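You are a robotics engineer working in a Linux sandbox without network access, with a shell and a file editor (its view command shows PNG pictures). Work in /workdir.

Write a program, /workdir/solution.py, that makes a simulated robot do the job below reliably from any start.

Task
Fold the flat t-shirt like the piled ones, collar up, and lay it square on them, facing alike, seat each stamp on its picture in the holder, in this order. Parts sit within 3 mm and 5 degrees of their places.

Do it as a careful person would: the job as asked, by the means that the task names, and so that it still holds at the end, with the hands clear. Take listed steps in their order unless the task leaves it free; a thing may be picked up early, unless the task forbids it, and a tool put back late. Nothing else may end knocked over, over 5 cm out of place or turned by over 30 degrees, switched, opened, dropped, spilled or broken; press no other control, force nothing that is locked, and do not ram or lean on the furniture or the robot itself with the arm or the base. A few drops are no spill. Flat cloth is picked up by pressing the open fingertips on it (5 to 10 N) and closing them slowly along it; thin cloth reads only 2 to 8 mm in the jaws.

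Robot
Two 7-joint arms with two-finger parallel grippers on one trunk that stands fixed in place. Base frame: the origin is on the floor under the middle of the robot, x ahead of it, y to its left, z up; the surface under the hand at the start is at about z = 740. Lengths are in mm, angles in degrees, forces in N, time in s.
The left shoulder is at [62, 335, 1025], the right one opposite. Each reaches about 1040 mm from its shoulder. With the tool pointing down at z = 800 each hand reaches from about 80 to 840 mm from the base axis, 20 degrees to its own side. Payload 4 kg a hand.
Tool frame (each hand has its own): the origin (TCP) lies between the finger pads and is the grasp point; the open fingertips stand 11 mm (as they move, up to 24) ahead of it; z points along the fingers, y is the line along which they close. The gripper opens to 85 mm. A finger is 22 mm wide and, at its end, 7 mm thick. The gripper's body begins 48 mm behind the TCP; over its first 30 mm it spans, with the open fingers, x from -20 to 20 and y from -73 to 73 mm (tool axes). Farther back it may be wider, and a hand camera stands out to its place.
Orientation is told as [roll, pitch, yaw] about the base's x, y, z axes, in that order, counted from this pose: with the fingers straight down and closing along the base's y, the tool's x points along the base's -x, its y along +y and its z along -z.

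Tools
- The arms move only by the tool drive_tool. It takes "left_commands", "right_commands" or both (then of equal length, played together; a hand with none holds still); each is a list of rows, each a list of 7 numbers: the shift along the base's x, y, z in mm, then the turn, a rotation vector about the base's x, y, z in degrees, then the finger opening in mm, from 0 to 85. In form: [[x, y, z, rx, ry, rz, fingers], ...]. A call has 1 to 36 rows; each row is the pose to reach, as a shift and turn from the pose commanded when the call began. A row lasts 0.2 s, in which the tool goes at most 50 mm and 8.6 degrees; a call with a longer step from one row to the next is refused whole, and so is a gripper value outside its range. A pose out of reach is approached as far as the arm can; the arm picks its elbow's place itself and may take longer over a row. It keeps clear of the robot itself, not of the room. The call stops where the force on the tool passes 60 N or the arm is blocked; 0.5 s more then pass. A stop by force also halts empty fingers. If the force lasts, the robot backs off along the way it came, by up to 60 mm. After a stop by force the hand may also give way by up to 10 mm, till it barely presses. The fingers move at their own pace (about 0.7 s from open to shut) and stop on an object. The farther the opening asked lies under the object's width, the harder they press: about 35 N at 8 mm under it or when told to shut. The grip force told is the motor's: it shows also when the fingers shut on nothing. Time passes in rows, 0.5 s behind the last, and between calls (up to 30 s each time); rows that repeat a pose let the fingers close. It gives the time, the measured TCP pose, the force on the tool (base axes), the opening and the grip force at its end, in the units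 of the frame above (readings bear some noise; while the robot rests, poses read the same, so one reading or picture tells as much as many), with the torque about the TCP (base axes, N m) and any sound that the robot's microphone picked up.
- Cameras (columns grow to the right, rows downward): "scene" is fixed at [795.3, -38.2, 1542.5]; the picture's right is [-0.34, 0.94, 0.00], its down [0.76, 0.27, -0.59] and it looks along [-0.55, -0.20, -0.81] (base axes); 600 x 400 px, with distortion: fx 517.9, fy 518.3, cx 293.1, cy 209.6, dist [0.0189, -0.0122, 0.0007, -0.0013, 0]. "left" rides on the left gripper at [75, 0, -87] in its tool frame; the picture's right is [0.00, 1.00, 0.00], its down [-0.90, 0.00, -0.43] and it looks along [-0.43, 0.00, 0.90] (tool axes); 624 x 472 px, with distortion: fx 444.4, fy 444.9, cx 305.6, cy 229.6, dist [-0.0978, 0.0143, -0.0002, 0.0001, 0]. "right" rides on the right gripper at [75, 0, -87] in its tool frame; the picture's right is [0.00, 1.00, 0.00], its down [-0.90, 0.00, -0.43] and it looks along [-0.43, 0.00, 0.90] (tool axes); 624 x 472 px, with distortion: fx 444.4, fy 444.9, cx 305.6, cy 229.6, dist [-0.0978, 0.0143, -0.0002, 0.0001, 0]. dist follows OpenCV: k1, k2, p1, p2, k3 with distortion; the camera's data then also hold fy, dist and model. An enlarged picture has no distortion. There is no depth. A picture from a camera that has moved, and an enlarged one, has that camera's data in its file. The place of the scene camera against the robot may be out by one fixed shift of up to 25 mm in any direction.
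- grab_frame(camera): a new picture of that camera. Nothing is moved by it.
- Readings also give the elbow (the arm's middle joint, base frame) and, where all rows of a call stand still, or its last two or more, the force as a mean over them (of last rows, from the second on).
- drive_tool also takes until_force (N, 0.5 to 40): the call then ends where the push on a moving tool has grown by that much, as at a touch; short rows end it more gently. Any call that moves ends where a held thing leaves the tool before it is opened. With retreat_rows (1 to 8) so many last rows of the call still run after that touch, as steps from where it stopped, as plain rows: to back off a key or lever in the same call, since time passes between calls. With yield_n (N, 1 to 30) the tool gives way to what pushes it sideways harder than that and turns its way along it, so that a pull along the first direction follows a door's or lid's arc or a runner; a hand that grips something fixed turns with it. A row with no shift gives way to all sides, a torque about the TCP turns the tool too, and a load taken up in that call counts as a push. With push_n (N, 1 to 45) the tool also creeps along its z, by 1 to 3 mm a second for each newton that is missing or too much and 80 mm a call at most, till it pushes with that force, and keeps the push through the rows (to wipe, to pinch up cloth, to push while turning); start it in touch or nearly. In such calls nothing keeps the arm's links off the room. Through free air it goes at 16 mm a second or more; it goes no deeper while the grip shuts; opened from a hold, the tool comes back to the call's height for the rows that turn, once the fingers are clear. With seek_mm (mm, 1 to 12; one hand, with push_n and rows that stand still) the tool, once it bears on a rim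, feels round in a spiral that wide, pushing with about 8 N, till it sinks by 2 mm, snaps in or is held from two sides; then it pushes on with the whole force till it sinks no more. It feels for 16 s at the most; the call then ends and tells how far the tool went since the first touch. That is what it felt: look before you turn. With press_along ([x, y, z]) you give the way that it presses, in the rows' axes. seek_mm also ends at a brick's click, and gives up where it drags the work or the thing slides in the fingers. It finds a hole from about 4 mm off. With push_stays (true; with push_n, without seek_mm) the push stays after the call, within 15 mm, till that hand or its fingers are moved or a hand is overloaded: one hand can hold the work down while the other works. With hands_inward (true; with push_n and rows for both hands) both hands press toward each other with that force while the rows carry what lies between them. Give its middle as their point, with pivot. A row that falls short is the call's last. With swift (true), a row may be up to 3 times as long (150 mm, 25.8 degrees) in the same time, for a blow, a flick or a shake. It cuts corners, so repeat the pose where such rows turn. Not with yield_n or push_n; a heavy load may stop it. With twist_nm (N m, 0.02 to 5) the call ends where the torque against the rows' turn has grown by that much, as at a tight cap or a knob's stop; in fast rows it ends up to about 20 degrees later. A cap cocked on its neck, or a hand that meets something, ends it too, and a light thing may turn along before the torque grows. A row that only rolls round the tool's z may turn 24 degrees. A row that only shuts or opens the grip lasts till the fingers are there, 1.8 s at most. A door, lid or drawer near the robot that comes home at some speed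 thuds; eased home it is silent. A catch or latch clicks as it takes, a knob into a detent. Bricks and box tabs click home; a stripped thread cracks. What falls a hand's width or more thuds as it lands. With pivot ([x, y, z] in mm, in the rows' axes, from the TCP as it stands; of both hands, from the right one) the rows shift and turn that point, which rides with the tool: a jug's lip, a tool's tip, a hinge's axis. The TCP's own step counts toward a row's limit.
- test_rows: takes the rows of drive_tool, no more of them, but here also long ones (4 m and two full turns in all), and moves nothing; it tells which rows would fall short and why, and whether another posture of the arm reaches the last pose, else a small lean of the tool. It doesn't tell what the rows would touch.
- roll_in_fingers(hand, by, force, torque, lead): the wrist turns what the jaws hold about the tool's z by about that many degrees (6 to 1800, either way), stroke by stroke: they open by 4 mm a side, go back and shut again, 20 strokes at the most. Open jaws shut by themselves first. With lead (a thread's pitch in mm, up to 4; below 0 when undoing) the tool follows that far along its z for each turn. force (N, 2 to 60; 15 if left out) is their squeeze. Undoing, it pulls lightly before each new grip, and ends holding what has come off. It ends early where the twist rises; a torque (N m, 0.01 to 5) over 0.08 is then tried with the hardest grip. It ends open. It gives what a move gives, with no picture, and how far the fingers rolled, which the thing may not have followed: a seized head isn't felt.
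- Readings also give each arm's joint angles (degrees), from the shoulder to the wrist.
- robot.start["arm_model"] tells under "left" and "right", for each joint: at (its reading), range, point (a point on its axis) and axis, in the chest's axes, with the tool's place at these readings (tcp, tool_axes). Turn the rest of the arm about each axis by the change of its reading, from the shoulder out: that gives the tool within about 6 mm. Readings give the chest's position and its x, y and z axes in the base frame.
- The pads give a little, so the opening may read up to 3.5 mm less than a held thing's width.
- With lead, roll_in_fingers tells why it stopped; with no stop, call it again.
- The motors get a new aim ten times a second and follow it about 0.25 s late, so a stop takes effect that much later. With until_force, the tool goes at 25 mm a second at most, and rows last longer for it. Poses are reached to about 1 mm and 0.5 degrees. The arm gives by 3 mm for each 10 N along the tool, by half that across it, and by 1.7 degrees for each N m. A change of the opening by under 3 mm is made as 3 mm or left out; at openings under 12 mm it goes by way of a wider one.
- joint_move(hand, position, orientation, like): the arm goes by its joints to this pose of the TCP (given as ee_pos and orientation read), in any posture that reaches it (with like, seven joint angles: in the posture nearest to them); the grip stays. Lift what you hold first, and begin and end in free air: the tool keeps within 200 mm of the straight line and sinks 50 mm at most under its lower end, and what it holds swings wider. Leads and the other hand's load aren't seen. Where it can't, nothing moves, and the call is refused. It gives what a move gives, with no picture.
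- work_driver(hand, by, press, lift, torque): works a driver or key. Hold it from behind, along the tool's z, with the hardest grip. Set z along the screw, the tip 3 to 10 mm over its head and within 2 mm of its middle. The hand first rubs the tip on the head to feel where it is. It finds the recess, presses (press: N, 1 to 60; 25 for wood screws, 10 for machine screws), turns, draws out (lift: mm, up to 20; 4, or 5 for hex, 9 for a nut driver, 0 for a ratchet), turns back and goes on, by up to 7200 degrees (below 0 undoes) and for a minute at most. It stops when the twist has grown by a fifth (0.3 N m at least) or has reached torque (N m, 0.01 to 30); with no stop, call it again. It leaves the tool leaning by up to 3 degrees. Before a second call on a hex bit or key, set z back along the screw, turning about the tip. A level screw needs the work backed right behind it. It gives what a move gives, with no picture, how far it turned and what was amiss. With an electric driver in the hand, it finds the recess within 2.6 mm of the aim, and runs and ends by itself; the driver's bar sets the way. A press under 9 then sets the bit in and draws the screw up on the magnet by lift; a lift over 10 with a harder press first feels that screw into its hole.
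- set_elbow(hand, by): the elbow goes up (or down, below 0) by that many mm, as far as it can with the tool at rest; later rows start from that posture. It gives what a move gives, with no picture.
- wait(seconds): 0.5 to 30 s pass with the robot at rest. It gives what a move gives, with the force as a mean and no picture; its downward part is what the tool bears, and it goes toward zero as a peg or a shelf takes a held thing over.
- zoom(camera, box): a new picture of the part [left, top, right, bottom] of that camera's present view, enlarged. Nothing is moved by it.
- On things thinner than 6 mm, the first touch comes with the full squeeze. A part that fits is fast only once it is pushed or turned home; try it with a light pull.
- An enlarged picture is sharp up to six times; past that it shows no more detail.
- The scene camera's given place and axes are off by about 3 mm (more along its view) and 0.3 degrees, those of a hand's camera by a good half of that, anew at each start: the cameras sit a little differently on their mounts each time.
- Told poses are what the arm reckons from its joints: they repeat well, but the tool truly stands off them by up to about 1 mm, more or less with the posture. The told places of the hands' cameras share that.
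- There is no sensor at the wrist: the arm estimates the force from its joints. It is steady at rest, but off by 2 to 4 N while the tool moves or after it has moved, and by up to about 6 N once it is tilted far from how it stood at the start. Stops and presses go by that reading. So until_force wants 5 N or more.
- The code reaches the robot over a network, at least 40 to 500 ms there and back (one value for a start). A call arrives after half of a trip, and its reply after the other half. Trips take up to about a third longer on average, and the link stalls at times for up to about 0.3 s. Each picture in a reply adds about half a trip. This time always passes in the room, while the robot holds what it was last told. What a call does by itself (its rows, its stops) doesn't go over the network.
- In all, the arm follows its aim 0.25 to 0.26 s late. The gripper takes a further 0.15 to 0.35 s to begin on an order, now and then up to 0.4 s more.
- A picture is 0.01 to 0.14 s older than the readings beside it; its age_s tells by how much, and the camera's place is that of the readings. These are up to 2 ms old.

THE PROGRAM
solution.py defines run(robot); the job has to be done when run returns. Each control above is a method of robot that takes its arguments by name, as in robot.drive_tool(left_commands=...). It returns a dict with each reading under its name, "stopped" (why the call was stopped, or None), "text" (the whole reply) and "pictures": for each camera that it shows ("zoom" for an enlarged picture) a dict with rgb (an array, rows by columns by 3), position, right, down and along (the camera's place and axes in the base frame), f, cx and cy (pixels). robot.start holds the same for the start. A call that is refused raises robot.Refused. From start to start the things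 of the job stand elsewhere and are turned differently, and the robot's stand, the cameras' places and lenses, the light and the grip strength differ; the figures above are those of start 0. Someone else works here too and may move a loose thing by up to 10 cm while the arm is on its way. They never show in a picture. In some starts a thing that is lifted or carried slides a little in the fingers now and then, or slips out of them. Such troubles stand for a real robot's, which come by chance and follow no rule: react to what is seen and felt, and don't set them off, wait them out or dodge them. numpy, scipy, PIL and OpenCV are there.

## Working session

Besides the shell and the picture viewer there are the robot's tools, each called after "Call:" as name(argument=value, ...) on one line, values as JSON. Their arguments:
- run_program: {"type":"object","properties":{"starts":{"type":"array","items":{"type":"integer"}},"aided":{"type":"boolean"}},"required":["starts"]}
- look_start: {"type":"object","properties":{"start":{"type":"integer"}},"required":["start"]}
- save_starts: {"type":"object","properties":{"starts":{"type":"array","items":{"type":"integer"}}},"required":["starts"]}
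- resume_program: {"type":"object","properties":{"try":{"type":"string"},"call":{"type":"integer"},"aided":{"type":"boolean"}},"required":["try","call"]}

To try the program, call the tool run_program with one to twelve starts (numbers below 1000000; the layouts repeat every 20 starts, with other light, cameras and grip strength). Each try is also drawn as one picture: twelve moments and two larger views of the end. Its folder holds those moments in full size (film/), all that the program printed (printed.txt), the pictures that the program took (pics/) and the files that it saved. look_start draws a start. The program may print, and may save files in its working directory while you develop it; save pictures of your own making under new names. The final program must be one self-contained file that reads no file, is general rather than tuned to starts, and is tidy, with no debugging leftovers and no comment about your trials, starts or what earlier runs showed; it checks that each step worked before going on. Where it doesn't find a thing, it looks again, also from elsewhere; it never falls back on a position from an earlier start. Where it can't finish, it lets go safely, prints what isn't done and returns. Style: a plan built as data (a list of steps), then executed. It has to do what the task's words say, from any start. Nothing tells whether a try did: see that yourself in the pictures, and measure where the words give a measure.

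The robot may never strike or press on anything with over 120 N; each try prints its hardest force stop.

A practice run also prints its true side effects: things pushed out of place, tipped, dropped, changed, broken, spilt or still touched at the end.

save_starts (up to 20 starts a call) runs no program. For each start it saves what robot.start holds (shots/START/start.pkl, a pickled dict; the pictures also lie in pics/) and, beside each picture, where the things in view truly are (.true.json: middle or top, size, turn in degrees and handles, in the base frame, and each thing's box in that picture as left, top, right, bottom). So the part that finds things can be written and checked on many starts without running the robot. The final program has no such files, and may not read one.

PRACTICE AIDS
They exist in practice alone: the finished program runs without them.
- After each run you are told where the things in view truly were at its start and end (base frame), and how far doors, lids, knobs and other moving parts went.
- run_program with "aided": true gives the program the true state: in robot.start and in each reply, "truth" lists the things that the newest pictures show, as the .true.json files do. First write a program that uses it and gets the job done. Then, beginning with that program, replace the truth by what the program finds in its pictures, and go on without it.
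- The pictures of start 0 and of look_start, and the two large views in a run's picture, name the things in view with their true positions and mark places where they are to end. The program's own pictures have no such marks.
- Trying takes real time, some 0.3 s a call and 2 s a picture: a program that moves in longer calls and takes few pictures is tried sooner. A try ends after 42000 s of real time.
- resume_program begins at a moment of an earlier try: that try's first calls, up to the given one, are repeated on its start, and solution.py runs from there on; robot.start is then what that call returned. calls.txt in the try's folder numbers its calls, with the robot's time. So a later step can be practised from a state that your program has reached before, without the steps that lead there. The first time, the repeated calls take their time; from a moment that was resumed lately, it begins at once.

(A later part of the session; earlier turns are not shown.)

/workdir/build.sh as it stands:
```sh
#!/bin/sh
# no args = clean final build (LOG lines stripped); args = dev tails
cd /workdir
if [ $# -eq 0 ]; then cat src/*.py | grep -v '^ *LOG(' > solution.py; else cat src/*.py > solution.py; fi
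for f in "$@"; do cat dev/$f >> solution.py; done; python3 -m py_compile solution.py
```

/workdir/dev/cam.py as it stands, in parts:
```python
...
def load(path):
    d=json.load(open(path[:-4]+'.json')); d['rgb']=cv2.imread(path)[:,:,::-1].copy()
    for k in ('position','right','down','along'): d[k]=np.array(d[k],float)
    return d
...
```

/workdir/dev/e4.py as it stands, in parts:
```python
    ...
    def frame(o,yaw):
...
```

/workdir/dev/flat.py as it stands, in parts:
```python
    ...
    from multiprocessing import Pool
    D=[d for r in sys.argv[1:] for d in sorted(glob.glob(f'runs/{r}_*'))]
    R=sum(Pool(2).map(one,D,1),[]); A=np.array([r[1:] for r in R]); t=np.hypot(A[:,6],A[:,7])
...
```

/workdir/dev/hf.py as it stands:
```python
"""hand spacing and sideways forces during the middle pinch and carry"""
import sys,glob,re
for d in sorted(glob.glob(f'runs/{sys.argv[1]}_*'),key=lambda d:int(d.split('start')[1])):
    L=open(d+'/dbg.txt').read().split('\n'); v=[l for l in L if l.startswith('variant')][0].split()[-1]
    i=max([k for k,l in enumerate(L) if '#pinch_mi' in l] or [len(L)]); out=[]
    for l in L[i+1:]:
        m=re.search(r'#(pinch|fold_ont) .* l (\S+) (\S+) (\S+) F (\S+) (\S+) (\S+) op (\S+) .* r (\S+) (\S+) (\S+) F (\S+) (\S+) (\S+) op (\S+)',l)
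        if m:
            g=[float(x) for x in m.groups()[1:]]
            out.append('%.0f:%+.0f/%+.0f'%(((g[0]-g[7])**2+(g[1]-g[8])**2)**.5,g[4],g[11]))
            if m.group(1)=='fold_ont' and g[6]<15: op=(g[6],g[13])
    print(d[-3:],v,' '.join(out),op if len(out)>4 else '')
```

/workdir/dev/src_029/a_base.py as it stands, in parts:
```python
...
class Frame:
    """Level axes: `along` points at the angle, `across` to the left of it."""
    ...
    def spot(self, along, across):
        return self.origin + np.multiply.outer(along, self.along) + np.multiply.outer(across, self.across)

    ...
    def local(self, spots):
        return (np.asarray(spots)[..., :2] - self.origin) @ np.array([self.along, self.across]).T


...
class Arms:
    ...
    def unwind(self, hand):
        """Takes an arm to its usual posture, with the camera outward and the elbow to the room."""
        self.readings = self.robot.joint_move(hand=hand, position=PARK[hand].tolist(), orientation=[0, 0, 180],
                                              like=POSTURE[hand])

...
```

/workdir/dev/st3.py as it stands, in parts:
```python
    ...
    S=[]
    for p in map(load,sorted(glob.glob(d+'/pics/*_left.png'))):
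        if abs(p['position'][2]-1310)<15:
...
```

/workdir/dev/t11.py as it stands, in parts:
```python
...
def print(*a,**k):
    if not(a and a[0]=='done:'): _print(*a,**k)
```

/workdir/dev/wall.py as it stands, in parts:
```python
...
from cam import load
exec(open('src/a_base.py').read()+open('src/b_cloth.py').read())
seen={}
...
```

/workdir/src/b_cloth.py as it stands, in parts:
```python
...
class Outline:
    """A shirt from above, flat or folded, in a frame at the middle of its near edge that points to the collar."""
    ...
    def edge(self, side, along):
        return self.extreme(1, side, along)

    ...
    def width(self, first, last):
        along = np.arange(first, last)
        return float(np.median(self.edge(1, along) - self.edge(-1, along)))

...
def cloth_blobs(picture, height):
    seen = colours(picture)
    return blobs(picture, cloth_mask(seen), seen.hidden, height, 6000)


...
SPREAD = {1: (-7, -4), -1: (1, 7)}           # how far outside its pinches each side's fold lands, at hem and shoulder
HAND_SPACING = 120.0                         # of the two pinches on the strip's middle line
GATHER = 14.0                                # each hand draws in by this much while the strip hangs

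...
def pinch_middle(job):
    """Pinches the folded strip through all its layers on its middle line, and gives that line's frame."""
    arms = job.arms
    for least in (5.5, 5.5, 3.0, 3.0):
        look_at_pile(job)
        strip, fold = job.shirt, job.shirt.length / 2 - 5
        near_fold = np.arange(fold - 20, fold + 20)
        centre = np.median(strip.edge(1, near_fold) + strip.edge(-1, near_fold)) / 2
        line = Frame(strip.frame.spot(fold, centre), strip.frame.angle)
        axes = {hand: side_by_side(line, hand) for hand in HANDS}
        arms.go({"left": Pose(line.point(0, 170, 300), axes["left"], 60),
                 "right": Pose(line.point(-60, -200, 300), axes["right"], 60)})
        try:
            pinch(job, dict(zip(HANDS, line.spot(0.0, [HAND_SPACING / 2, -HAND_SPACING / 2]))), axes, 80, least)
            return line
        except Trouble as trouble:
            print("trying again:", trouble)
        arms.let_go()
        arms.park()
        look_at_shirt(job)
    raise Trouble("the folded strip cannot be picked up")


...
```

View /workdir/dev/m.jpg

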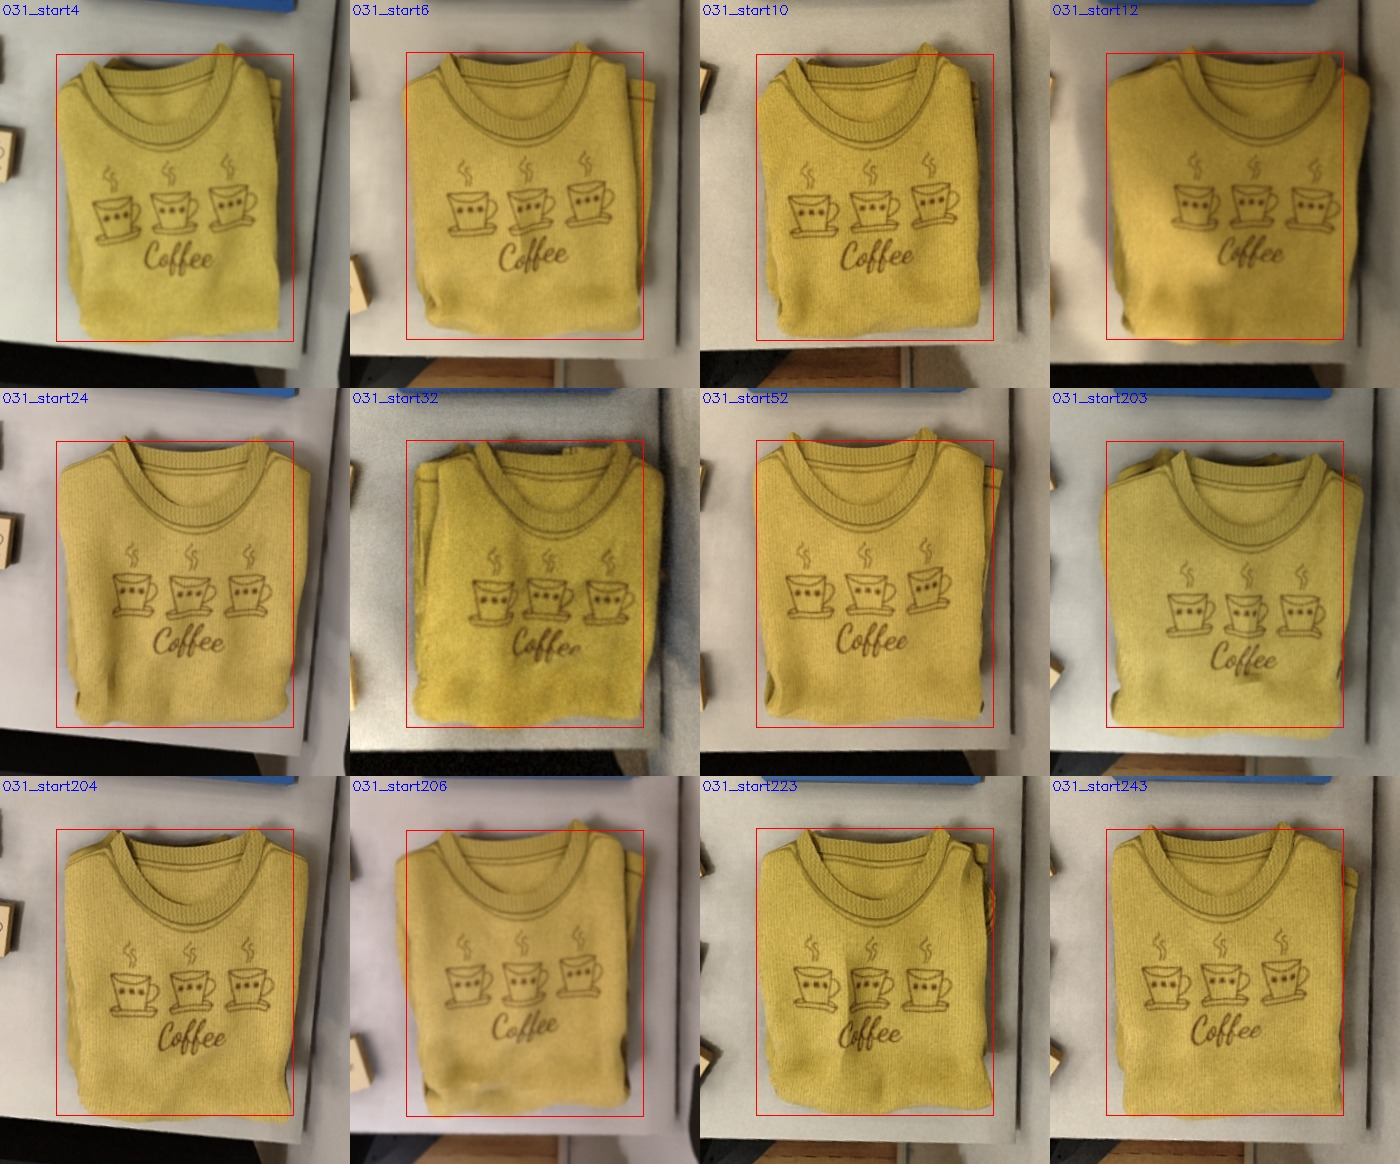

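```bash
cd /workdir && cat > dev/st4.py <<'E'
"""edges relative to the collar after each tuck (hem, middle, shoulder) and the shirt's sideways shift"""
import sys,glob,re,json; sys.path.insert(0,'dev')
from cam import load
exec(open('src/a_base.py').read()+open('src/b_cloth.py').read())
rows=[]
for r in sys.argv[1:]:
  for d in sorted(glob.glob(f'runs/{r}_*'),key=lambda d:int(d.split('start')[1])):
    S=[]
    for f in sorted(glob.glob(d+'/pics/*_left.png')):
        p=load(f)
        if abs(p['position'][2]-1310)>15: continue
        b=[b for b in cloth_blobs(p,5.) if b.whole and b.area>45000 and np.ptp(b.rim[:,0])>300]
        if b: S.append(Outline(b[0]))
    w=[s.width(30,200) for s in S]
    try:
        a=[s for s,x in zip(S,w) if x>300][-1]; b=[s for s,x in zip(S,w) if 215<x<300][-1]; c=[s for s,x in zip(S,w) if x<215][0]
    except IndexError: continue
    F=Frame(a.frame.spot(0,a.collar),a.frame.angle)
    def e(s,side,u): return np.median(s.edge(side,np.arange(u-15,u+15)))-s.collar
    sh=lambda s:F.local(s.frame.spot(420.,s.collar))[1]
    row=[e(b,1,40),e(b,1,220),e(b,1,370),e(b,-1,40),e(b,-1,220),sh(b),b.frame.angle-a.frame.angle,e(c,1,40),e(c,1,220),e(c,1,370),e(c,-1,40),e(c,-1,220),e(c,-1,370),sh(c)-sh(b),c.frame.angle-b.frame.angle]
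    rows.append(row+[c.width(200,240),c.width(355,385)])
    print(d[5:].replace('start','').ljust(8),'1: L %3.0f %3.0f %3.0f R %4.0f %4.0f sh %3.0f a %4.1f | 2: L %3.0f %3.0f %3.0f R %3.0f %3.0f %3.0f sh %3.0f a %4.1f'%tuple(row),'| W %.0f %.0f'%tuple(rows[-1][-2:]))
R=np.array(rows); np.set_printoptions(precision=1,suppress=True,linewidth=200); print(R.mean(0)); print(R.std(0)); np.save('dev/st4.npy',R)
E
python3 dev/st4.py 029 030 031
```

```text
029_200  1: L  88  90  88 R -150 -152 sh  20 a -0.3 | 2: L  75  75  76 R -97 -98 -94 sh  -7 a -0.8 | W 173 170
029_201  1: L  86  89  89 R -155 -158 sh  26 a -0.4 | 2: L  90  93  91 R -81 -83 -85 sh -14 a  0.2 | W 176 176
029_202  1: L  89  83  85 R -166 -163 sh  24 a -1.0 | 2: L  88  78  79 R -97 -88 -82 sh -11 a -0.8 | W 166 161
029_203  1: L  90  91  91 R -156 -159 sh  22 a  0.3 | 2: L  85  86  88 R -91 -94 -87 sh -13 a -1.3 | W 180 175
029_204  1: L  88  87  87 R -161 -162 sh  28 a  0.5 | 2: L  82  77  70 R -89 -83 -79 sh -23 a -1.8 | W 160 148
029_205  1: L  88  87  82 R -158 -159 sh  32 a  0.5 | 2: L  73  74  81 R -93 -95 -88 sh -13 a -2.2 | W 170 169
029_206  1: L  80  84  83 R -159 -162 sh  30 a  0.3 | 2: L  89  83  82 R -87 -81 -75 sh -26 a -1.3 | W 164 158
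029_207  1: L  89  87  88 R -164 -163 sh  22 a -1.9 | 2: L  78  79  85 R -109 -106 -96 sh  -2 a -0.9 | W 185 181
029_208  1: L  84  87  81 R -160 -161 sh  29 a -0.4 | 2: L  86  82  81 R -89 -85 -79 sh -21 a -1.2 | W 168 160
029_209  1: L  87  90  90 R -157 -159 sh  15 a -1.2 | 2: L  94  95  95 R -87 -87 -87 sh -17 a -0.8 | W 183 183
029_210  1: L  93  93  93 R -160 -161 sh  21 a -0.9 | 2: L  93  91  85 R -85 -83 -82 sh -18 a -0.3 | W 174 167
029_211  1: L  85  86  84 R -155 -156 sh  24 a -0.2 | 2: L  75  74  76 R -99 -97 -94 sh -14 a -1.4 | W 171 171
030_200  1: L  82  83  82 R -158 -159 sh  27 a -0.2 | 2: L  84  80  82 R -91 -87 -87 sh -14 a -0.2 | W 168 169
030_203  1: L  88  91  92 R -158 -161 sh  22 a -0.1 | 2: L  96  90  88 R -87 -81 -80 sh -20 a -1.3 | W 171 168
030_207  1: L  86  83  85 R -170 -167 sh  29 a -1.5 | 2: L  97  93  92 R -87 -82 -81 sh -15 a  1.7 | W 175 174
030_211  1: L  85  88  88 R -152 -155 sh  22 a -0.3 | 2: L  82  82  83 R -90 -93 -93 sh -15 a -0.4 | W 175 176
030_220  1: L  86  86  87 R -157 -159 sh  27 a -0.2 | 2: L  85  84  86 R -93 -92 -84 sh -16 a -0.6 | W 175 170
030_223  1: L  87  86  85 R -161 -161 sh  30 a  0.2 | 2: L  85  83  81 R -99 -97 -90 sh -13 a -1.3 | W 180 171
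030_227  1: L  85  88  89 R -157 -161 sh  27 a -0.2 | 2: L  74  74  77 R -98 -97 -91 sh -14 a -1.7 | W 171 169
030_231  1: L  83  83  82 R -160 -163 sh  31 a -0.3 | 2: L  88  86  85 R -90 -88 -83 sh -17 a -0.5 | W 173 168
030_240  1: L  87  86  81 R -157 -159 sh  27 a  0.4 | 2: L  84  82  83 R -89 -88 -84 sh -21 a -1.6 | W 170 167
030_243  1: L  86  86  84 R -159 -161 sh  28 a  0.6 | 2: L  81  80  83 R -97 -97 -93 sh -13 a -1.4 | W 178 177
030_247  1: L  89  90  90 R -157 -159 sh  18 a -0.4 | 2: L  79  77  79 R -95 -94 -92 sh -16 a -2.6 | W 171 170
030_251  1: L  89  90  91 R -160 -161 sh  28 a  0.4 | 2: L  90  89  90 R -91 -90 -85 sh -19 a -1.5 | W 179 175
031_4    1: L  85  84  82 R -165 -165 sh  32 a  0.1 | 2: L  80  78  80 R -84 -82 -81 sh -21 a -0.5 | W 162 160
031_6    1: L  88  84  83 R -169 -167 sh  28 a -0.4 | 2: L  93  84  82 R -98 -90 -83 sh -24 a -1.7 | W 173 165
031_10   1: L  91  92  89 R -158 -160 sh  25 a  0.8 | 2: L  83  80  78 R -90 -88 -85 sh -21 a -2.8 | W 167 163
031_12   1: L  88  88  90 R -161 -162 sh  26 a  0.2 | 2: L 102 102  99 R -78 -79 -81 sh -21 a  1.1 | W 180 180
031_24   1: L  86  86  88 R -159 -160 sh  25 a -0.3 | 2: L  88  88  89 R -93 -91 -86 sh -18 a -0.9 | W 179 175
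031_32   1: L  94  95  91 R -155 -158 sh  28 a  1.5 | 2: L 102 102  97 R -86 -87 -85 sh -17 a -0.6 | W 189 182
031_52   1: L  87  87  79 R -161 -161 sh  30 a  0.5 | 2: L  89  83  81 R -96 -94 -87 sh -14 a -1.0 | W 177 168
031_203  1: L  97  99  94 R -152 -157 sh  21 a  0.7 | 2: L  95  96  96 R -85 -85 -83 sh -20 a -2.3 | W 181 178
031_204  1: L  83  82  80 R -169 -168 sh  36 a -0.4 | 2: L  86  83  82 R -85 -82 -79 sh -20 a  0.4 | W 166 162
031_206  1: L  79  80  81 R -163 -164 sh  31 a -0.3 | 2: L  93  88  85 R -85 -80 -78 sh -23 a -0.1 | W 169 163
031_223  1: L  84  86  87 R -157 -160 sh  25 a -0.3 | 2: L  88  85  84 R -90 -88 -92 sh -17 a -2.2 | W 174 175
031_243  1: L  88  88  83 R -160 -160 sh  32 a  1.0 | 2: L  81  77  81 R -99 -96 -89 sh -14 a -1.7 | W 173 169
[  86.9   87.4   86.2 -159.4 -160.6   26.4   -0.1   86.4   84.3   84.2  -91.1  -89.2  -85.6  -16.7   -1.   173.5  169.8]
[3.4 3.8 4.  4.5 3.1 4.3 0.7 7.3 7.2 6.2 6.2 6.3 5.1 4.7 0.9 6.3 7.3]
```

```bash
cd /workdir && python3 - <<'E'
s=open('src/b_cloth.py').read()
s=s.replace('''GATHER = 14.0 ''','''PINCH_SHIFT = 0.0
GATHER = 14.0 ''')
s=s.replace("line.spot(0.0, [HAND_SPACING / 2, -HAND_SPACING / 2])","line.spot(0.0, [PINCH_SHIFT + HAND_SPACING / 2, PINCH_SHIFT - HAND_SPACING / 2])")
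open('src/b_cloth.py','w').write(s)
E
cat > dev/v.py <<'E'

_SP={1:(-7,-4),-1:(8,11)}
KINDS=dict(Q=dict(yaw=90,lean=(21,33,4,9),HAND_SPACING=92.,GATHER=8.,PINCH_SHIFT=4.,SPREAD=_SP),
           R=dict(yaw=90,lean=(27,33,12,9),HAND_SPACING=92.,GATHER=5.,SPREAD=_SP))
VARIANTS={203:'Q',206:'Q',12:'Q',200:'Q',207:'Q',211:'Q',10:'R',32:'R',0:'R',7:'R',11:'R',17:'R'}
E
./build.sh dbg.py v.py t11.py
```

```text
(no output)
```

Call:
run_program(starts=[203,206,12,200,207,211,10,32,0,7,11,17], aided=true)

```text
start 203: the program ran to its end; ended at 136 s after 60 calls; force stops 0; side effects: none; picture: runs/032_start203/film.png
truly, at the start (base frame, mm): stamped yellow t-shirt middle [618.0, 115.0, 742.0], its own corners (two of the hem, then the upper outer ends) [[382.0, 276.0, 742.0], [391.0, -57.0, 742.0], [739.0, -134.0, 742.0], [726.0, 370.0, 743.0]], the middle of its top edge [821.0, 120.0, 742.0], 100% lying open; wooden coffee stamp middle [372.0, -184.0, 749.0], turned -123.0 degrees; wooden cup stamp middle [460.0, -173.0, 749.0], turned -107.0 degrees; wooden steam stamp middle [550.0, -175.0, 749.0], turned -62.0 degrees; folded yellow t-shirt middle [465.0, -355.0, 771.0], turned -89.0 degrees; folded yellow t-shirt middle [475.0, -351.0, 750.0], turned -91.0 degrees; blue stamp holder middle [660.0, -350.0, 747.0], turned -90.0 degrees; brown ink cube middle [770.0, -400.0, 749.0], turned -90.0 degrees
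truly, at the end (base frame, mm): stamped yellow t-shirt middle [456.0, -358.0, 796.0], its own corners (two of the hem, then the upper outer ends) [[567.0, -295.0, 794.0], [564.0, -378.0, 791.0], [502.0, -305.0, 800.0], [481.0, -396.0, 791.0]], the middle of its top edge [566.0, -378.0, 793.0], 26% lying open; wooden coffee stamp middle [372.0, -184.0, 749.0], turned -123.0 degrees; wooden cup stamp middle [460.0, -173.0, 749.0], turned -107.0 degrees; wooden steam stamp middle [550.0, -175.0, 749.0], turned -62.0 degrees; folded yellow t-shirt middle [465.0, -355.0, 771.0], turned -89.0 degrees; folded yellow t-shirt middle [475.0, -351.0, 750.0], turned -91.0 degrees; blue stamp holder middle [660.0, -350.0, 747.0], turned -90.0 degrees
laid shirt: edges within 12 mm and size within 9 mm of the pile's, collar 18 mm off its middle

start 206: the program ran to its end; ended at 140 s after 60 calls; force stops 0; side effects: none; picture: runs/032_start206/film.png
truly, at the start (base frame, mm): stamped yellow t-shirt middle [591.0, 140.0, 742.0], its own corners (two of the hem, then the upper outer ends) [[370.0, 320.0, 742.0], [350.0, -13.0, 742.0], [691.0, -119.0, 743.0], [720.0, 385.0, 743.0]], the middle of its top edge [794.0, 128.0, 742.0], 100% lying open; wooden coffee stamp middle [366.0, -187.0, 749.0], turned -71.0 degrees; wooden cup stamp middle [435.0, -152.0, 749.0], turned -93.0 degrees; wooden steam stamp middle [546.0, -167.0, 749.0], turned -73.0 degrees; folded yellow t-shirt middle [457.0, -348.0, 771.0], turned -89.0 degrees; folded yellow t-shirt middle [467.0, -344.0, 750.0], turned -92.0 degrees; blue stamp holder middle [660.0, -350.0, 747.0], turned -90.0 degrees; brown ink cube middle [770.0, -400.0, 749.0], turned -90.0 degrees
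truly, at the end (base frame, mm): stamped yellow t-shirt middle [451.0, -343.0, 796.0], its own corners (two of the hem, then the upper outer ends) [[553.0, -304.0, 788.0], [546.0, -384.0, 786.0], [476.0, -278.0, 798.0], [476.0, -364.0, 790.0]], the middle of its top edge [563.0, -336.0, 783.0], 25% lying open; wooden coffee stamp middle [366.0, -187.0, 749.0], turned -71.0 degrees; wooden cup stamp middle [435.0, -152.0, 749.0], turned -93.0 degrees; wooden steam stamp middle [546.0, -167.0, 749.0], turned -73.0 degrees; folded yellow t-shirt middle [457.0, -348.0, 771.0], turned -89.0 degrees; folded yellow t-shirt middle [467.0, -344.0, 750.0], turned -92.0 degrees; blue stamp holder middle [660.0, -350.0, 747.0], turned -90.0 degrees; brown ink cube middle [770.0, -400.0, 749.0], turned -90.0 degrees
laid shirt: edges within 9 mm and size within 8 mm of the pile's, collar 7 mm off its middle

start 12: the program ran to its end; ended at 135 s after 60 calls; force stops 0; side effects: none; picture: runs/032_start12/film.png
truly, at the start (base frame, mm): stamped yellow t-shirt middle [512.0, 135.0, 742.0], its own corners (two of the hem, then the upper outer ends) [[293.0, 317.0, 742.0], [270.0, -15.0, 742.0], [609.0, -125.0, 743.0], [644.0, 378.0, 743.0]], the middle of its top edge [714.0, 121.0, 742.0], 100% lying open; wooden coffee stamp middle [267.0, -190.0, 749.0], turned -83.0 degrees; wooden cup stamp middle [365.0, -167.0, 749.0], turned -82.0 degrees; wooden steam stamp middle [444.0, -188.0, 749.0], turned -104.0 degrees; folded yellow t-shirt middle [363.0, -362.0, 771.0], turned -90.0 degrees; blue stamp holder middle [560.0, -350.0, 747.0], turned -90.0 degrees; folded yellow t-shirt middle [373.0, -359.0, 750.0], turned -93.0 degrees;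 brown ink cube middle [670.0, -400.0, 749.0], turned -90.0 degrees
truly, at the end (base frame, mm): stamped yellow t-shirt middle [358.0, -360.0, 797.0], its own corners (two of the hem, then the upper outer ends) [[442.0, -275.0, 787.0], [456.0, -372.0, 792.0], [418.0, -304.0, 807.0], [402.0, -380.0, 797.0]], the middle of its top edge [470.0, -375.0, 784.0], 27% lying open; wooden coffee stamp middle [267.0, -190.0, 749.0], turned -83.0 degrees; wooden cup stamp middle [365.0, -167.0, 749.0], turned -82.0 degrees; wooden steam stamp middle [444.0, -188.0, 749.0], turned -104.0 degrees; folded yellow t-shirt middle [363.0, -362.0, 771.0], turned -90.0 degrees; folded yellow t-shirt middle [373.0, -359.0, 750.0], turned -93.0 degrees; blue stamp holder middle [560.0, -350.0, 747.0], turned -90.0 degrees; brown ink cube middle [670.0, -400.0, 749.0], turned -90.0 degrees
laid shirt: edges within 14 mm and size within 23 mm of the pile's, collar 10 mm off its middle

start 200: the program ran to its end; ended at 142 s after 60 calls; force stops 0; side effects: none; picture: runs/032_start200/film.png
truly, at the start (base frame, mm): stamped yellow t-shirt middle [465.0, 134.0, 742.0], its own corners (two of the hem, then the upper outer ends) [[227.0, 291.0, 742.0], [240.0, -41.0, 742.0], [590.0, -113.0, 743.0], [570.0, 391.0, 743.0]], the middle of its top edge [668.0, 142.0, 742.0], 100% lying open; wooden coffee stamp middle [284.0, -156.0, 749.0], turned -69.0 degrees; wooden cup stamp middle [356.0, -164.0, 749.0], turned -75.0 degrees; wooden steam stamp middle [457.0, -136.0, 749.0], turned -107.0 degrees; blue stamp holder middle [560.0, -350.0, 747.0], turned -90.0 degrees; folded yellow t-shirt middle [352.0, -352.0, 771.0], turned -93.0 degrees; folded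 yellow t-shirt middle [362.0, -353.0, 750.0], turned -96.0 degrees; brown ink cube middle [670.0, -400.0, 749.0], turned -90.0 degrees
truly, at the end (base frame, mm): stamped yellow t-shirt middle [353.0, -355.0, 795.0], its own corners (two of the hem, then the upper outer ends) [[462.0, -315.0, 789.0], [445.0, -396.0, 793.0], [425.0, -325.0, 789.0], [382.0, -397.0, 793.0]], the middle of its top edge [464.0, -350.0, 784.0], 27% lying open; wooden coffee stamp middle [284.0, -156.0, 749.0], turned -69.0 degrees; wooden cup stamp middle [356.0, -164.0, 749.0], turned -75.0 degrees; wooden steam stamp middle [457.0, -136.0, 749.0], turned -107.0 degrees; folded yellow t-shirt middle [352.0, -352.0, 771.0], turned -93.0 degrees; folded yellow t-shirt middle [362.0, -353.0, 750.0], turned -96.0 degrees; blue stamp holder middle [560.0, -350.0, 747.0], turned -90.0 degrees; brown ink cube middle [670.0, -400.0, 749.0], turned -90.0 degrees
laid shirt: edges within 13 mm and size within 18 mm of the pile's, collar 16 mm off its middle

start 207: the program ran to its end; ended at 150 s after 58 calls; force stops 0; side effects: none; picture: runs/032_start207/film.png
truly, at the start (base frame, mm): stamped yellow t-shirt middle [516.0, 130.0, 742.0], its own corners (two of the hem, then the upper outer ends) [[276.0, 283.0, 742.0], [294.0, -49.0, 742.0], [644.0, -116.0, 743.0], [617.0, 388.0, 743.0]], the middle of its top edge [719.0, 141.0, 742.0], 100% lying open; wooden coffee stamp middle [324.0, -187.0, 749.0], turned -81.0 degrees; wooden cup stamp middle [393.0, -164.0, 749.0], turned -81.0 degrees; wooden steam stamp middle [477.0, -127.0, 749.0], turned -92.0 degrees; blue stamp holder middle [610.0, -350.0, 747.0], turned -90.0 degrees; folded yellow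 t-shirt middle [390.0, -349.0, 771.0], turned -88.0 degrees; folded yellow t-shirt middle [400.0, -344.0, 750.0], turned -91.0 degrees; brown ink cube middle [720.0, -400.0, 749.0], turned -90.0 degrees
truly, at the end (base frame, mm): stamped yellow t-shirt middle [387.0, -347.0, 795.0], its own corners (two of the hem, then the upper outer ends) [[481.0, -293.0, 789.0], [493.0, -386.0, 787.0], [424.0, -287.0, 802.0], [427.0, -347.0, 787.0]], the middle of its top edge [499.0, -344.0, 783.0], 26% lying open; wooden coffee stamp middle [324.0, -187.0, 749.0], turned -81.0 degrees; wooden cup stamp middle [393.0, -164.0, 749.0], turned -81.0 degrees; wooden steam stamp middle [477.0, -127.0, 749.0], turned -92.0 degrees; folded yellow t-shirt middle [390.0, -349.0, 771.0], turned -88.0 degrees; folded yellow t-shirt middle [400.0, -344.0, 750.0], turned -91.0 degrees; blue stamp holder middle [610.0, -350.0, 747.0], turned -90.0 degrees; brown ink cube middle [720.0, -400.0, 749.0], turned -90.0 degrees
laid shirt: edges within 9 mm and size within 11 mm of the pile's, collar 1 mm off its middle

start 211: the program ran to its end; ended at 128 s after 62 calls; force stops 0; side effects: none; picture: runs/032_start211/film.png
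truly, at the start (base frame, mm): stamped yellow t-shirt middle [481.0, 20.0, 742.0], its own corners (two of the hem, then the upper outer ends) [[249.0, 187.0, 742.0], [250.0, -146.0, 742.0], [596.0, -232.0, 743.0], [596.0, 273.0, 743.0]], the middle of its top edge [684.0, 20.0, 742.0], 100% lying open; wooden coffee stamp middle [288.0, -182.0, 749.0], turned -112.0 degrees; wooden cup stamp middle [368.0, -222.0, 749.0], turned -92.0 degrees; wooden steam stamp middle [451.0, -185.0, 749.0], turned -74.0 degrees; folded yellow t-shirt middle [355.0, -395.0, 771.0], turned -93.0 degrees; folded yellow t-shirt middle [365.0, -395.0, 750.0], turned -96.0 degrees; blue stamp holder middle [560.0, -400.0, 747.0], turned -90.0 degrees; brown ink cube middle [670.0, -450.0, 749.0], turned -90.0 degrees
truly, at the end (base frame, mm): stamped yellow t-shirt middle [350.0, -394.0, 796.0], its own corners (two of the hem, then the upper outer ends) [[459.0, -372.0, 787.0], [422.0, -446.0, 791.0], [401.0, -353.0, 800.0], [388.0, -419.0, 794.0]], the middle of its top edge [466.0, -397.0, 789.0], 28% lying open; wooden coffee stamp middle [288.0, -182.0, 749.0], turned -112.0 degrees; wooden cup stamp middle [368.0, -222.0, 749.0], turned -92.0 degrees; wooden steam stamp middle [451.0, -185.0, 749.0], turned -74.0 degrees; folded yellow t-shirt middle [355.0, -395.0, 771.0], turned -93.0 degrees; folded yellow t-shirt middle [365.0, -395.0, 750.0], turned -96.0 degrees; blue stamp holder middle [560.0, -400.0, 747.0], turned -90.0 degrees; brown ink cube middle [670.0, -450.0, 749.0], turned -90.0 degrees
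laid shirt: edges within 10 mm and size within 11 mm of the pile's, collar 16 mm off its middle

start 10: the program ran to its end; ended at 154 s after 58 calls; force stops 0; side effects: none; picture: runs/032_start10/film.png
truly, at the start (base frame, mm): stamped yellow t-shirt middle [581.0, 70.0, 742.0], its own corners (two of the hem, then the upper outer ends) [[349.0, 237.0, 742.0], [350.0, -96.0, 742.0], [696.0, -182.0, 743.0], [696.0, 323.0, 743.0]], the middle of its top edge [784.0, 70.0, 742.0], 100% lying open; wooden coffee stamp middle [348.0, -139.0, 749.0], turned -85.0 degrees; wooden cup stamp middle [425.0, -146.0, 749.0], turned -100.0 degrees; wooden steam stamp middle [544.0, -186.0, 749.0], turned -110.0 degrees; folded yellow t-shirt middle [447.0, -357.0, 771.0], turned -91.0 degrees; folded yellow t-shirt middle [458.0, -356.0, 750.0], turned -94.0 degrees; blue stamp holder middle [660.0, -350.0, 747.0], turned -90.0 degrees
truly, at the end (base frame, mm): stamped yellow t-shirt middle [443.0, -356.0, 794.0], its own corners (two of the hem, then the upper outer ends) [[552.0, -307.0, 794.0], [549.0, -366.0, 791.0], [474.0, -286.0, 800.0], [465.0, -401.0, 791.0]], the middle of its top edge [553.0, -357.0, 793.0], 25% lying open; wooden coffee stamp middle [348.0, -139.0, 749.0], turned -85.0 degrees; wooden cup stamp middle [425.0, -146.0, 749.0], turned -100.0 degrees; wooden steam stamp middle [544.0, -186.0, 749.0], turned -110.0 degrees; folded yellow t-shirt middle [447.0, -357.0, 771.0], turned -91.0 degrees; folded yellow t-shirt middle [458.0, -356.0, 750.0], turned -94.0 degrees; blue stamp holder middle [660.0, -350.0, 747.0], turned -90.0 degrees; brown ink cube middle [770.0, -400.0, 749.0], turned -90.0 degrees
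laid shirt: edges within 12 mm and size within 12 mm of the pile's, collar 7 mm off its middle

start 32: the program ran to its end; ended at 158 s after 60 calls; force stops 0; side effects: none; picture: runs/032_start32/film.png
truly, at the start (base frame, mm): stamped yellow t-shirt middle [512.0, 135.0, 742.0], its own corners (two of the hem, then the upper outer ends) [[293.0, 317.0, 742.0], [270.0, -15.0, 742.0], [609.0, -125.0, 743.0], [644.0, 378.0, 743.0]], the middle of its top edge [714.0, 120.0, 742.0], 100% lying open; wooden coffee stamp middle [266.0, -190.0, 749.0], turned -83.0 degrees; wooden cup stamp middle [365.0, -167.0, 749.0], turned -83.0 degrees; wooden steam stamp middle [444.0, -188.0, 749.0], turned -105.0 degrees; blue stamp holder middle [560.0, -350.0, 747.0], turned -90.0 degrees; folded yellow t-shirt middle [363.0, -362.0, 771.0], turned -90.0 degrees; folded yellow t-shirt middle [373.0, -359.0, 750.0], turned -93.0 degrees; brown ink cube middle [670.0, -400.0, 749.0], turned -90.0 degrees
truly, at the end (base frame, mm): stamped yellow t-shirt middle [361.0, -362.0, 797.0], its own corners (two of the hem, then the upper outer ends) [[468.0, -340.0, 791.0], [470.0, -377.0, 793.0], [390.0, -292.0, 797.0], [392.0, -357.0, 790.0]], the middle of its top edge [473.0, -368.0, 794.0], 26% lying open; wooden coffee stamp middle [266.0, -190.0, 749.0], turned -83.0 degrees; wooden cup stamp middle [365.0, -167.0, 749.0], turned -83.0 degrees; wooden steam stamp middle [444.0, -188.0, 749.0], turned -105.0 degrees; folded yellow t-shirt middle [363.0, -362.0, 771.0], turned -90.0 degrees; folded yellow t-shirt middle [373.0, -359.0, 750.0], turned -93.0 degrees; blue stamp holder middle [560.0, -350.0, 747.0], turned -90.0 degrees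; brown ink cube middle [670.0, -400.0, 749.0], turned -90.0 degrees
laid shirt: edges within 12 mm and size within 9 mm of the pile's, collar 6 mm off its middle

start 0: the program ran to its end; ended at 152 s after 60 calls; force stops 0; side effects: none; picture: runs/032_start0/film.png
truly, at the start (base frame, mm): stamped yellow t-shirt middle [465.0, 134.0, 742.0], its own corners (two of the hem, then the upper outer ends) [[227.0, 291.0, 742.0], [240.0, -41.0, 742.0], [590.0, -113.0, 743.0], [569.0, 391.0, 743.0]], the middle of its top edge [668.0, 143.0, 742.0], 100% lying open; wooden coffee stamp middle [284.0, -156.0, 749.0], turned -69.0 degrees; wooden cup stamp middle [356.0, -164.0, 749.0], turned -75.0 degrees; wooden steam stamp middle [457.0, -136.0, 749.0], turned -107.0 degrees; folded yellow t-shirt middle [352.0, -352.0, 771.0], turned -93.0 degrees; blue stamp holder middle [560.0, -350.0, 747.0], turned -90.0 degrees; folded yellow t-shirt middle [362.0, -353.0, 750.0], turned -96.0 degrees; brown ink cube middle [670.0, -400.0, 749.0], turned -90.0 degrees
truly, at the end (base frame, mm): stamped yellow t-shirt middle [353.0, -356.0, 795.0], its own corners (two of the hem, then the upper outer ends) [[455.0, -340.0, 789.0], [442.0, -375.0, 793.0], [406.0, -312.0, 795.0], [385.0, -358.0, 790.0]], the middle of its top edge [462.0, -374.0, 782.0], 26% lying open; wooden coffee stamp middle [284.0, -156.0, 749.0], turned -69.0 degrees; wooden cup stamp middle [356.0, -164.0, 749.0], turned -75.0 degrees; wooden steam stamp middle [457.0, -136.0, 749.0], turned -107.0 degrees; folded yellow t-shirt middle [352.0, -352.0, 771.0], turned -93.0 degrees; folded yellow t-shirt middle [362.0, -353.0, 750.0], turned -96.0 degrees; blue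 stamp holder middle [560.0, -350.0, 747.0], turned -90.0 degrees; brown ink cube middle [670.0, -400.0, 749.0], turned -90.0 degrees
laid shirt: edges within 12 mm and size within 9 mm of the pile's, collar 3 mm off its middle

start 7: the program ran to its end; ended at 137 s after 58 calls; force stops 0; side effects: none; picture: runs/032_start7/film.png
truly, at the start (base frame, mm): stamped yellow t-shirt middle [516.0, 130.0, 742.0], its own corners (two of the hem, then the upper outer ends) [[276.0, 283.0, 742.0], [294.0, -49.0, 742.0], [644.0, -116.0, 743.0], [617.0, 388.0, 743.0]], the middle of its top edge [719.0, 141.0, 742.0], 100% lying open; wooden coffee stamp middle [324.0, -187.0, 749.0], turned -81.0 degrees; wooden cup stamp middle [393.0, -164.0, 749.0], turned -81.0 degrees; wooden steam stamp middle [477.0, -127.0, 749.0], turned -92.0 degrees; folded yellow t-shirt middle [390.0, -349.0, 771.0], turned -88.0 degrees; blue stamp holder middle [610.0, -350.0, 747.0], turned -90.0 degrees; folded yellow t-shirt middle [400.0, -344.0, 750.0], turned -91.0 degrees; brown ink cube middle [720.0, -400.0, 749.0], turned -90.0 degrees
truly, at the end (base frame, mm): stamped yellow t-shirt middle [392.0, -354.0, 795.0], its own corners (two of the hem, then the upper outer ends) [[473.0, -272.0, 783.0], [499.0, -378.0, 790.0], [442.0, -313.0, 800.0], [444.0, -346.0, 787.0]], the middle of its top edge [504.0, -370.0, 789.0], 28% lying open; wooden coffee stamp middle [324.0, -187.0, 749.0], turned -81.0 degrees; wooden cup stamp middle [393.0, -164.0, 749.0], turned -81.0 degrees; wooden steam stamp middle [477.0, -127.0, 749.0], turned -92.0 degrees; folded yellow t-shirt middle [390.0, -349.0, 771.0], turned -88.0 degrees; folded yellow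 t-shirt middle [400.0, -344.0, 750.0], turned -91.0 degrees; blue stamp holder middle [610.0, -350.0, 747.0], turned -90.0 degrees; brown ink cube middle [720.0, -400.0, 749.0], turned -90.0 degrees
laid shirt: edges within 20 mm and size within 31 mm of the pile's, collar 19 mm off its middle
not done: the shirt is not quite square on the pile

start 11: the program ran to its end; ended at 133 s after 62 calls; force stops 0; side effects: none; picture: runs/032_start11/film.png
truly, at the start (base frame, mm): stamped yellow t-shirt middle [481.0, 20.0, 742.0], its own corners (two of the hem, then the upper outer ends) [[249.0, 187.0, 742.0], [250.0, -146.0, 742.0], [596.0, -232.0, 743.0], [596.0, 273.0, 743.0]], the middle of its top edge [684.0, 20.0, 742.0], 100% lying open; wooden coffee stamp middle [288.0, -182.0, 749.0], turned -112.0 degrees; wooden cup stamp middle [368.0, -222.0, 749.0], turned -92.0 degrees; wooden steam stamp middle [451.0, -185.0, 749.0], turned -74.0 degrees; folded yellow t-shirt middle [355.0, -395.0, 771.0], turned -93.0 degrees; folded yellow t-shirt middle [365.0, -395.0, 750.0], turned -96.0 degrees; blue stamp holder middle [560.0, -400.0, 747.0], turned -90.0 degrees; brown ink cube middle [670.0, -450.0, 749.0], turned -90.0 degrees
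truly, at the end (base frame, mm): stamped yellow t-shirt middle [350.0, -394.0, 796.0], its own corners (two of the hem, then the upper outer ends) [[456.0, -354.0, 789.0], [444.0, -406.0, 791.0], [386.0, -333.0, 796.0], [391.0, -431.0, 793.0]], the middle of its top edge [460.0, -409.0, 789.0], 26% lying open; wooden coffee stamp middle [288.0, -182.0, 749.0], turned -112.0 degrees; wooden cup stamp middle [368.0, -222.0, 749.0], turned -92.0 degrees; wooden steam stamp middle [451.0, -185.0, 749.0], turned -74.0 degrees; folded yellow t-shirt middle [355.0, -395.0, 771.0], turned -93.0 degrees; folded yellow t-shirt middle [365.0, -395.0, 750.0], turned -96.0 degrees; blue stamp holder middle [560.0, -400.0, 747.0], turned -90.0 degrees; brown ink cube middle [670.0, -450.0, 749.0], turned -90.0 degrees
laid shirt: edges within 7 mm and size within 9 mm of the pile's, collar 12 mm off its middle

start 17: the program ran to its end; ended at 142 s after 58 calls; force stops 0; side effects: none; picture: runs/032_start17/film.png
truly, at the start (base frame, mm): stamped yellow t-shirt middle [539.0, 114.0, 742.0], its own corners (two of the hem, then the upper outer ends) [[306.0, 279.0, 742.0], [309.0, -54.0, 742.0], [656.0, -137.0, 743.0], [652.0, 367.0, 743.0]], the middle of its top edge [742.0, 115.0, 742.0], 100% lying open; wooden coffee stamp middle [343.0, -136.0, 749.0], turned -94.0 degrees; wooden cup stamp middle [422.0, -149.0, 749.0], turned -99.0 degrees; wooden steam stamp middle [521.0, -195.0, 749.0], turned -83.0 degrees; folded yellow t-shirt middle [465.0, -352.0, 771.0], turned -91.0 degrees; folded yellow t-shirt middle [475.0, -350.0, 750.0], turned -94.0 degrees; blue stamp holder middle [660.0, -350.0, 747.0], turned -90.0 degrees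; brown ink cube middle [770.0, -400.0, 749.0], turned -90.0 degrees
truly, at the end (base frame, mm): stamped yellow t-shirt middle [471.0, -357.0, 795.0], its own corners (two of the hem, then the upper outer ends) [[575.0, -301.0, 794.0], [579.0, -378.0, 790.0], [511.0, -295.0, 797.0], [516.0, -384.0, 793.0]], the middle of its top edge [582.0, -372.0, 791.0], 25% lying open; wooden coffee stamp middle [343.0, -136.0, 749.0], turned -94.0 degrees; wooden cup stamp middle [422.0, -149.0, 749.0], turned -99.0 degrees; wooden steam stamp middle [521.0, -195.0, 749.0], turned -83.0 degrees; folded yellow t-shirt middle [465.0, -352.0, 771.0], turned -91.0 degrees; folded yellow t-shirt middle [475.0, -350.0, 750.0], turned -94.0 degrees; blue stamp holder middle [660.0, -350.0, 747.0], turned -90.0 degrees; brown ink cube middle [770.0, -400.0, 749.0], turned -90.0 degrees
laid shirt: edges within 17 mm and size within 11 mm of the pile's, collar 14 mm off its middle
```

```bash
cd /workdir; python3 dev/ev2.py 032 4 && python3 dev/st4.py 032 | cut -c1-9,58- && python3 dev/hf.py 032 | awk '{print $1,$2,$5,$7,$8,$(NF-1),$NF}'
```

```text
032_start0 pile 227x185 laid u 2..238 v -104..89 size 236x194 w [172. 179. 187. 193.] ang -3.4
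032_start7 pile 226x184 laid u 6..236 v -113..103 size 230x216 w [180. 193. 210. 213.] ang 0.8
032_start10 pile 224x184 laid u -1..236 v -89..99 size 237x188 w [167. 174. 174. 182.] ang 3.2
032_start11 pile 224x185 laid u -4..231 v -93..98 size 235x191 w [169. 179. 179. 188.] ang 1.5
032_start12 pile 226x185 laid u -7..232 v -101..106 size 239x207 w [168. 180. 195. 206.] ang 2.0
032_start17 pile 224x182 laid u 8..241 v -97..96 size 233x193 w [178. 182. 185. 192.] ang 1.0
032_start32 pile 226x185 laid u 1..238 v -94..91 size 236x185 w [176. 181. 180. 180.] ang 1.0
032_start200 pile 224x181 laid u 1..236 v -104..96 size 235x200 w [168. 176. 188. 197.] ang -1.7
032_start203 pile 226x184 laid u -5..226 v -104..88 size 232x192 w [170. 179. 187. 190.] ang -3.0
032_start206 pile 223x182 laid u 1..233 v -88..98 size 232x186 w [160. 167. 174. 178.] ang 0.8
032_start207 pile 227x185 laid u -3..236 v -94..97 size 239x190 w [168. 179. 186. 190.] ang 1.3
032_start211 pile 227x186 laid u -6..232 v -103..93 size 239x196 w [168. 182. 191. 194.] ang -2.6
032_0    L  94  94  91 R -76 -76 -75 sh -17 a  1.4 | W 170 167
032_7    L  98  99 104 R -79 -82 -79 sh -18 a -1.2 | W 181 183
032_10   L  88  85  83 R -84 -81 -81 sh -17 a -1.2 | W 166 164
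032_11   L  89  84  82 R -87 -83 -81 sh -15 a -0.7 | W 167 163
032_12   L  87  89  97 R -84 -85 -81 sh -18 a -0.6 | W 174 178
032_17   L  96  93  90 R -73 -72 -71 sh -20 a  0.7 | W 166 160
032_32   L  92  90  94 R -90 -88 -82 sh -20 a -1.9 | W 178 176
032_200  L  76  79  81 R -90 -94 -85 sh -18 a -2.7 | W 172 167
032_203  L  97  95  94 R -79 -78 -76 sh -16 a  1.1 | W 173 170
032_206  L  89  85  82 R -82 -76 -77 sh -21 a -0.7 | W 161 160
032_207  L  89  86  88 R -86 -86 -85 sh  -9 a  0.1 | W 173 173
032_211  L  72  73  78 R -98 -98 -94 sh  -9 a -2.0 | W 171 172
[  87.8    87.7   88.8  -84.   -83.3  -80.6  -16.6   -0.6  171.1  169.4]
[3.1 3.1 1.2 5.3 6.9]
rt0 R 87:-2/-1 76:-2/+1 82:-1/-1 (7.9, 6.7)
rt7 R 88:-0/+0 79:+0/+1 82:+0/+0 (7.3, 7.6)
t10 R 88:+2/+2 78:+1/+2 84:+1/-2 (8.0, 7.2)
t11 R 89:-0/+2 78:-1/+2 83:+0/-0 (7.0, 7.7)
t12 Q 89:-1/-1 74:+1/-1 82:+1/-0 (6.8, 7.6)
t17 R 89:+0/-1 79:+1/-0 83:+2/-1 (7.6, 7.6)
t32 R 88:+1/+1 78:+3/-0 84:+2/+0 (6.8, 7.5)
200 Q 89:-1/+0 71:+0/-2 81:+1/-0 (6.8, 8.2)
203 Q 87:-1/-0 71:-2/-1 79:+0/+0 (7.2, 7.9)
206 Q 87:-1/+0 71:+1/+1 80:-2/+2 (7.7, 7.7)
207 Q 88:-1/+1 72:+1/+1 81:+1/+0 (7.3, 7.7)
211 Q 89:+1/-0 72:+3/+3 80:+2/+3 (7.6, 7.6)
```

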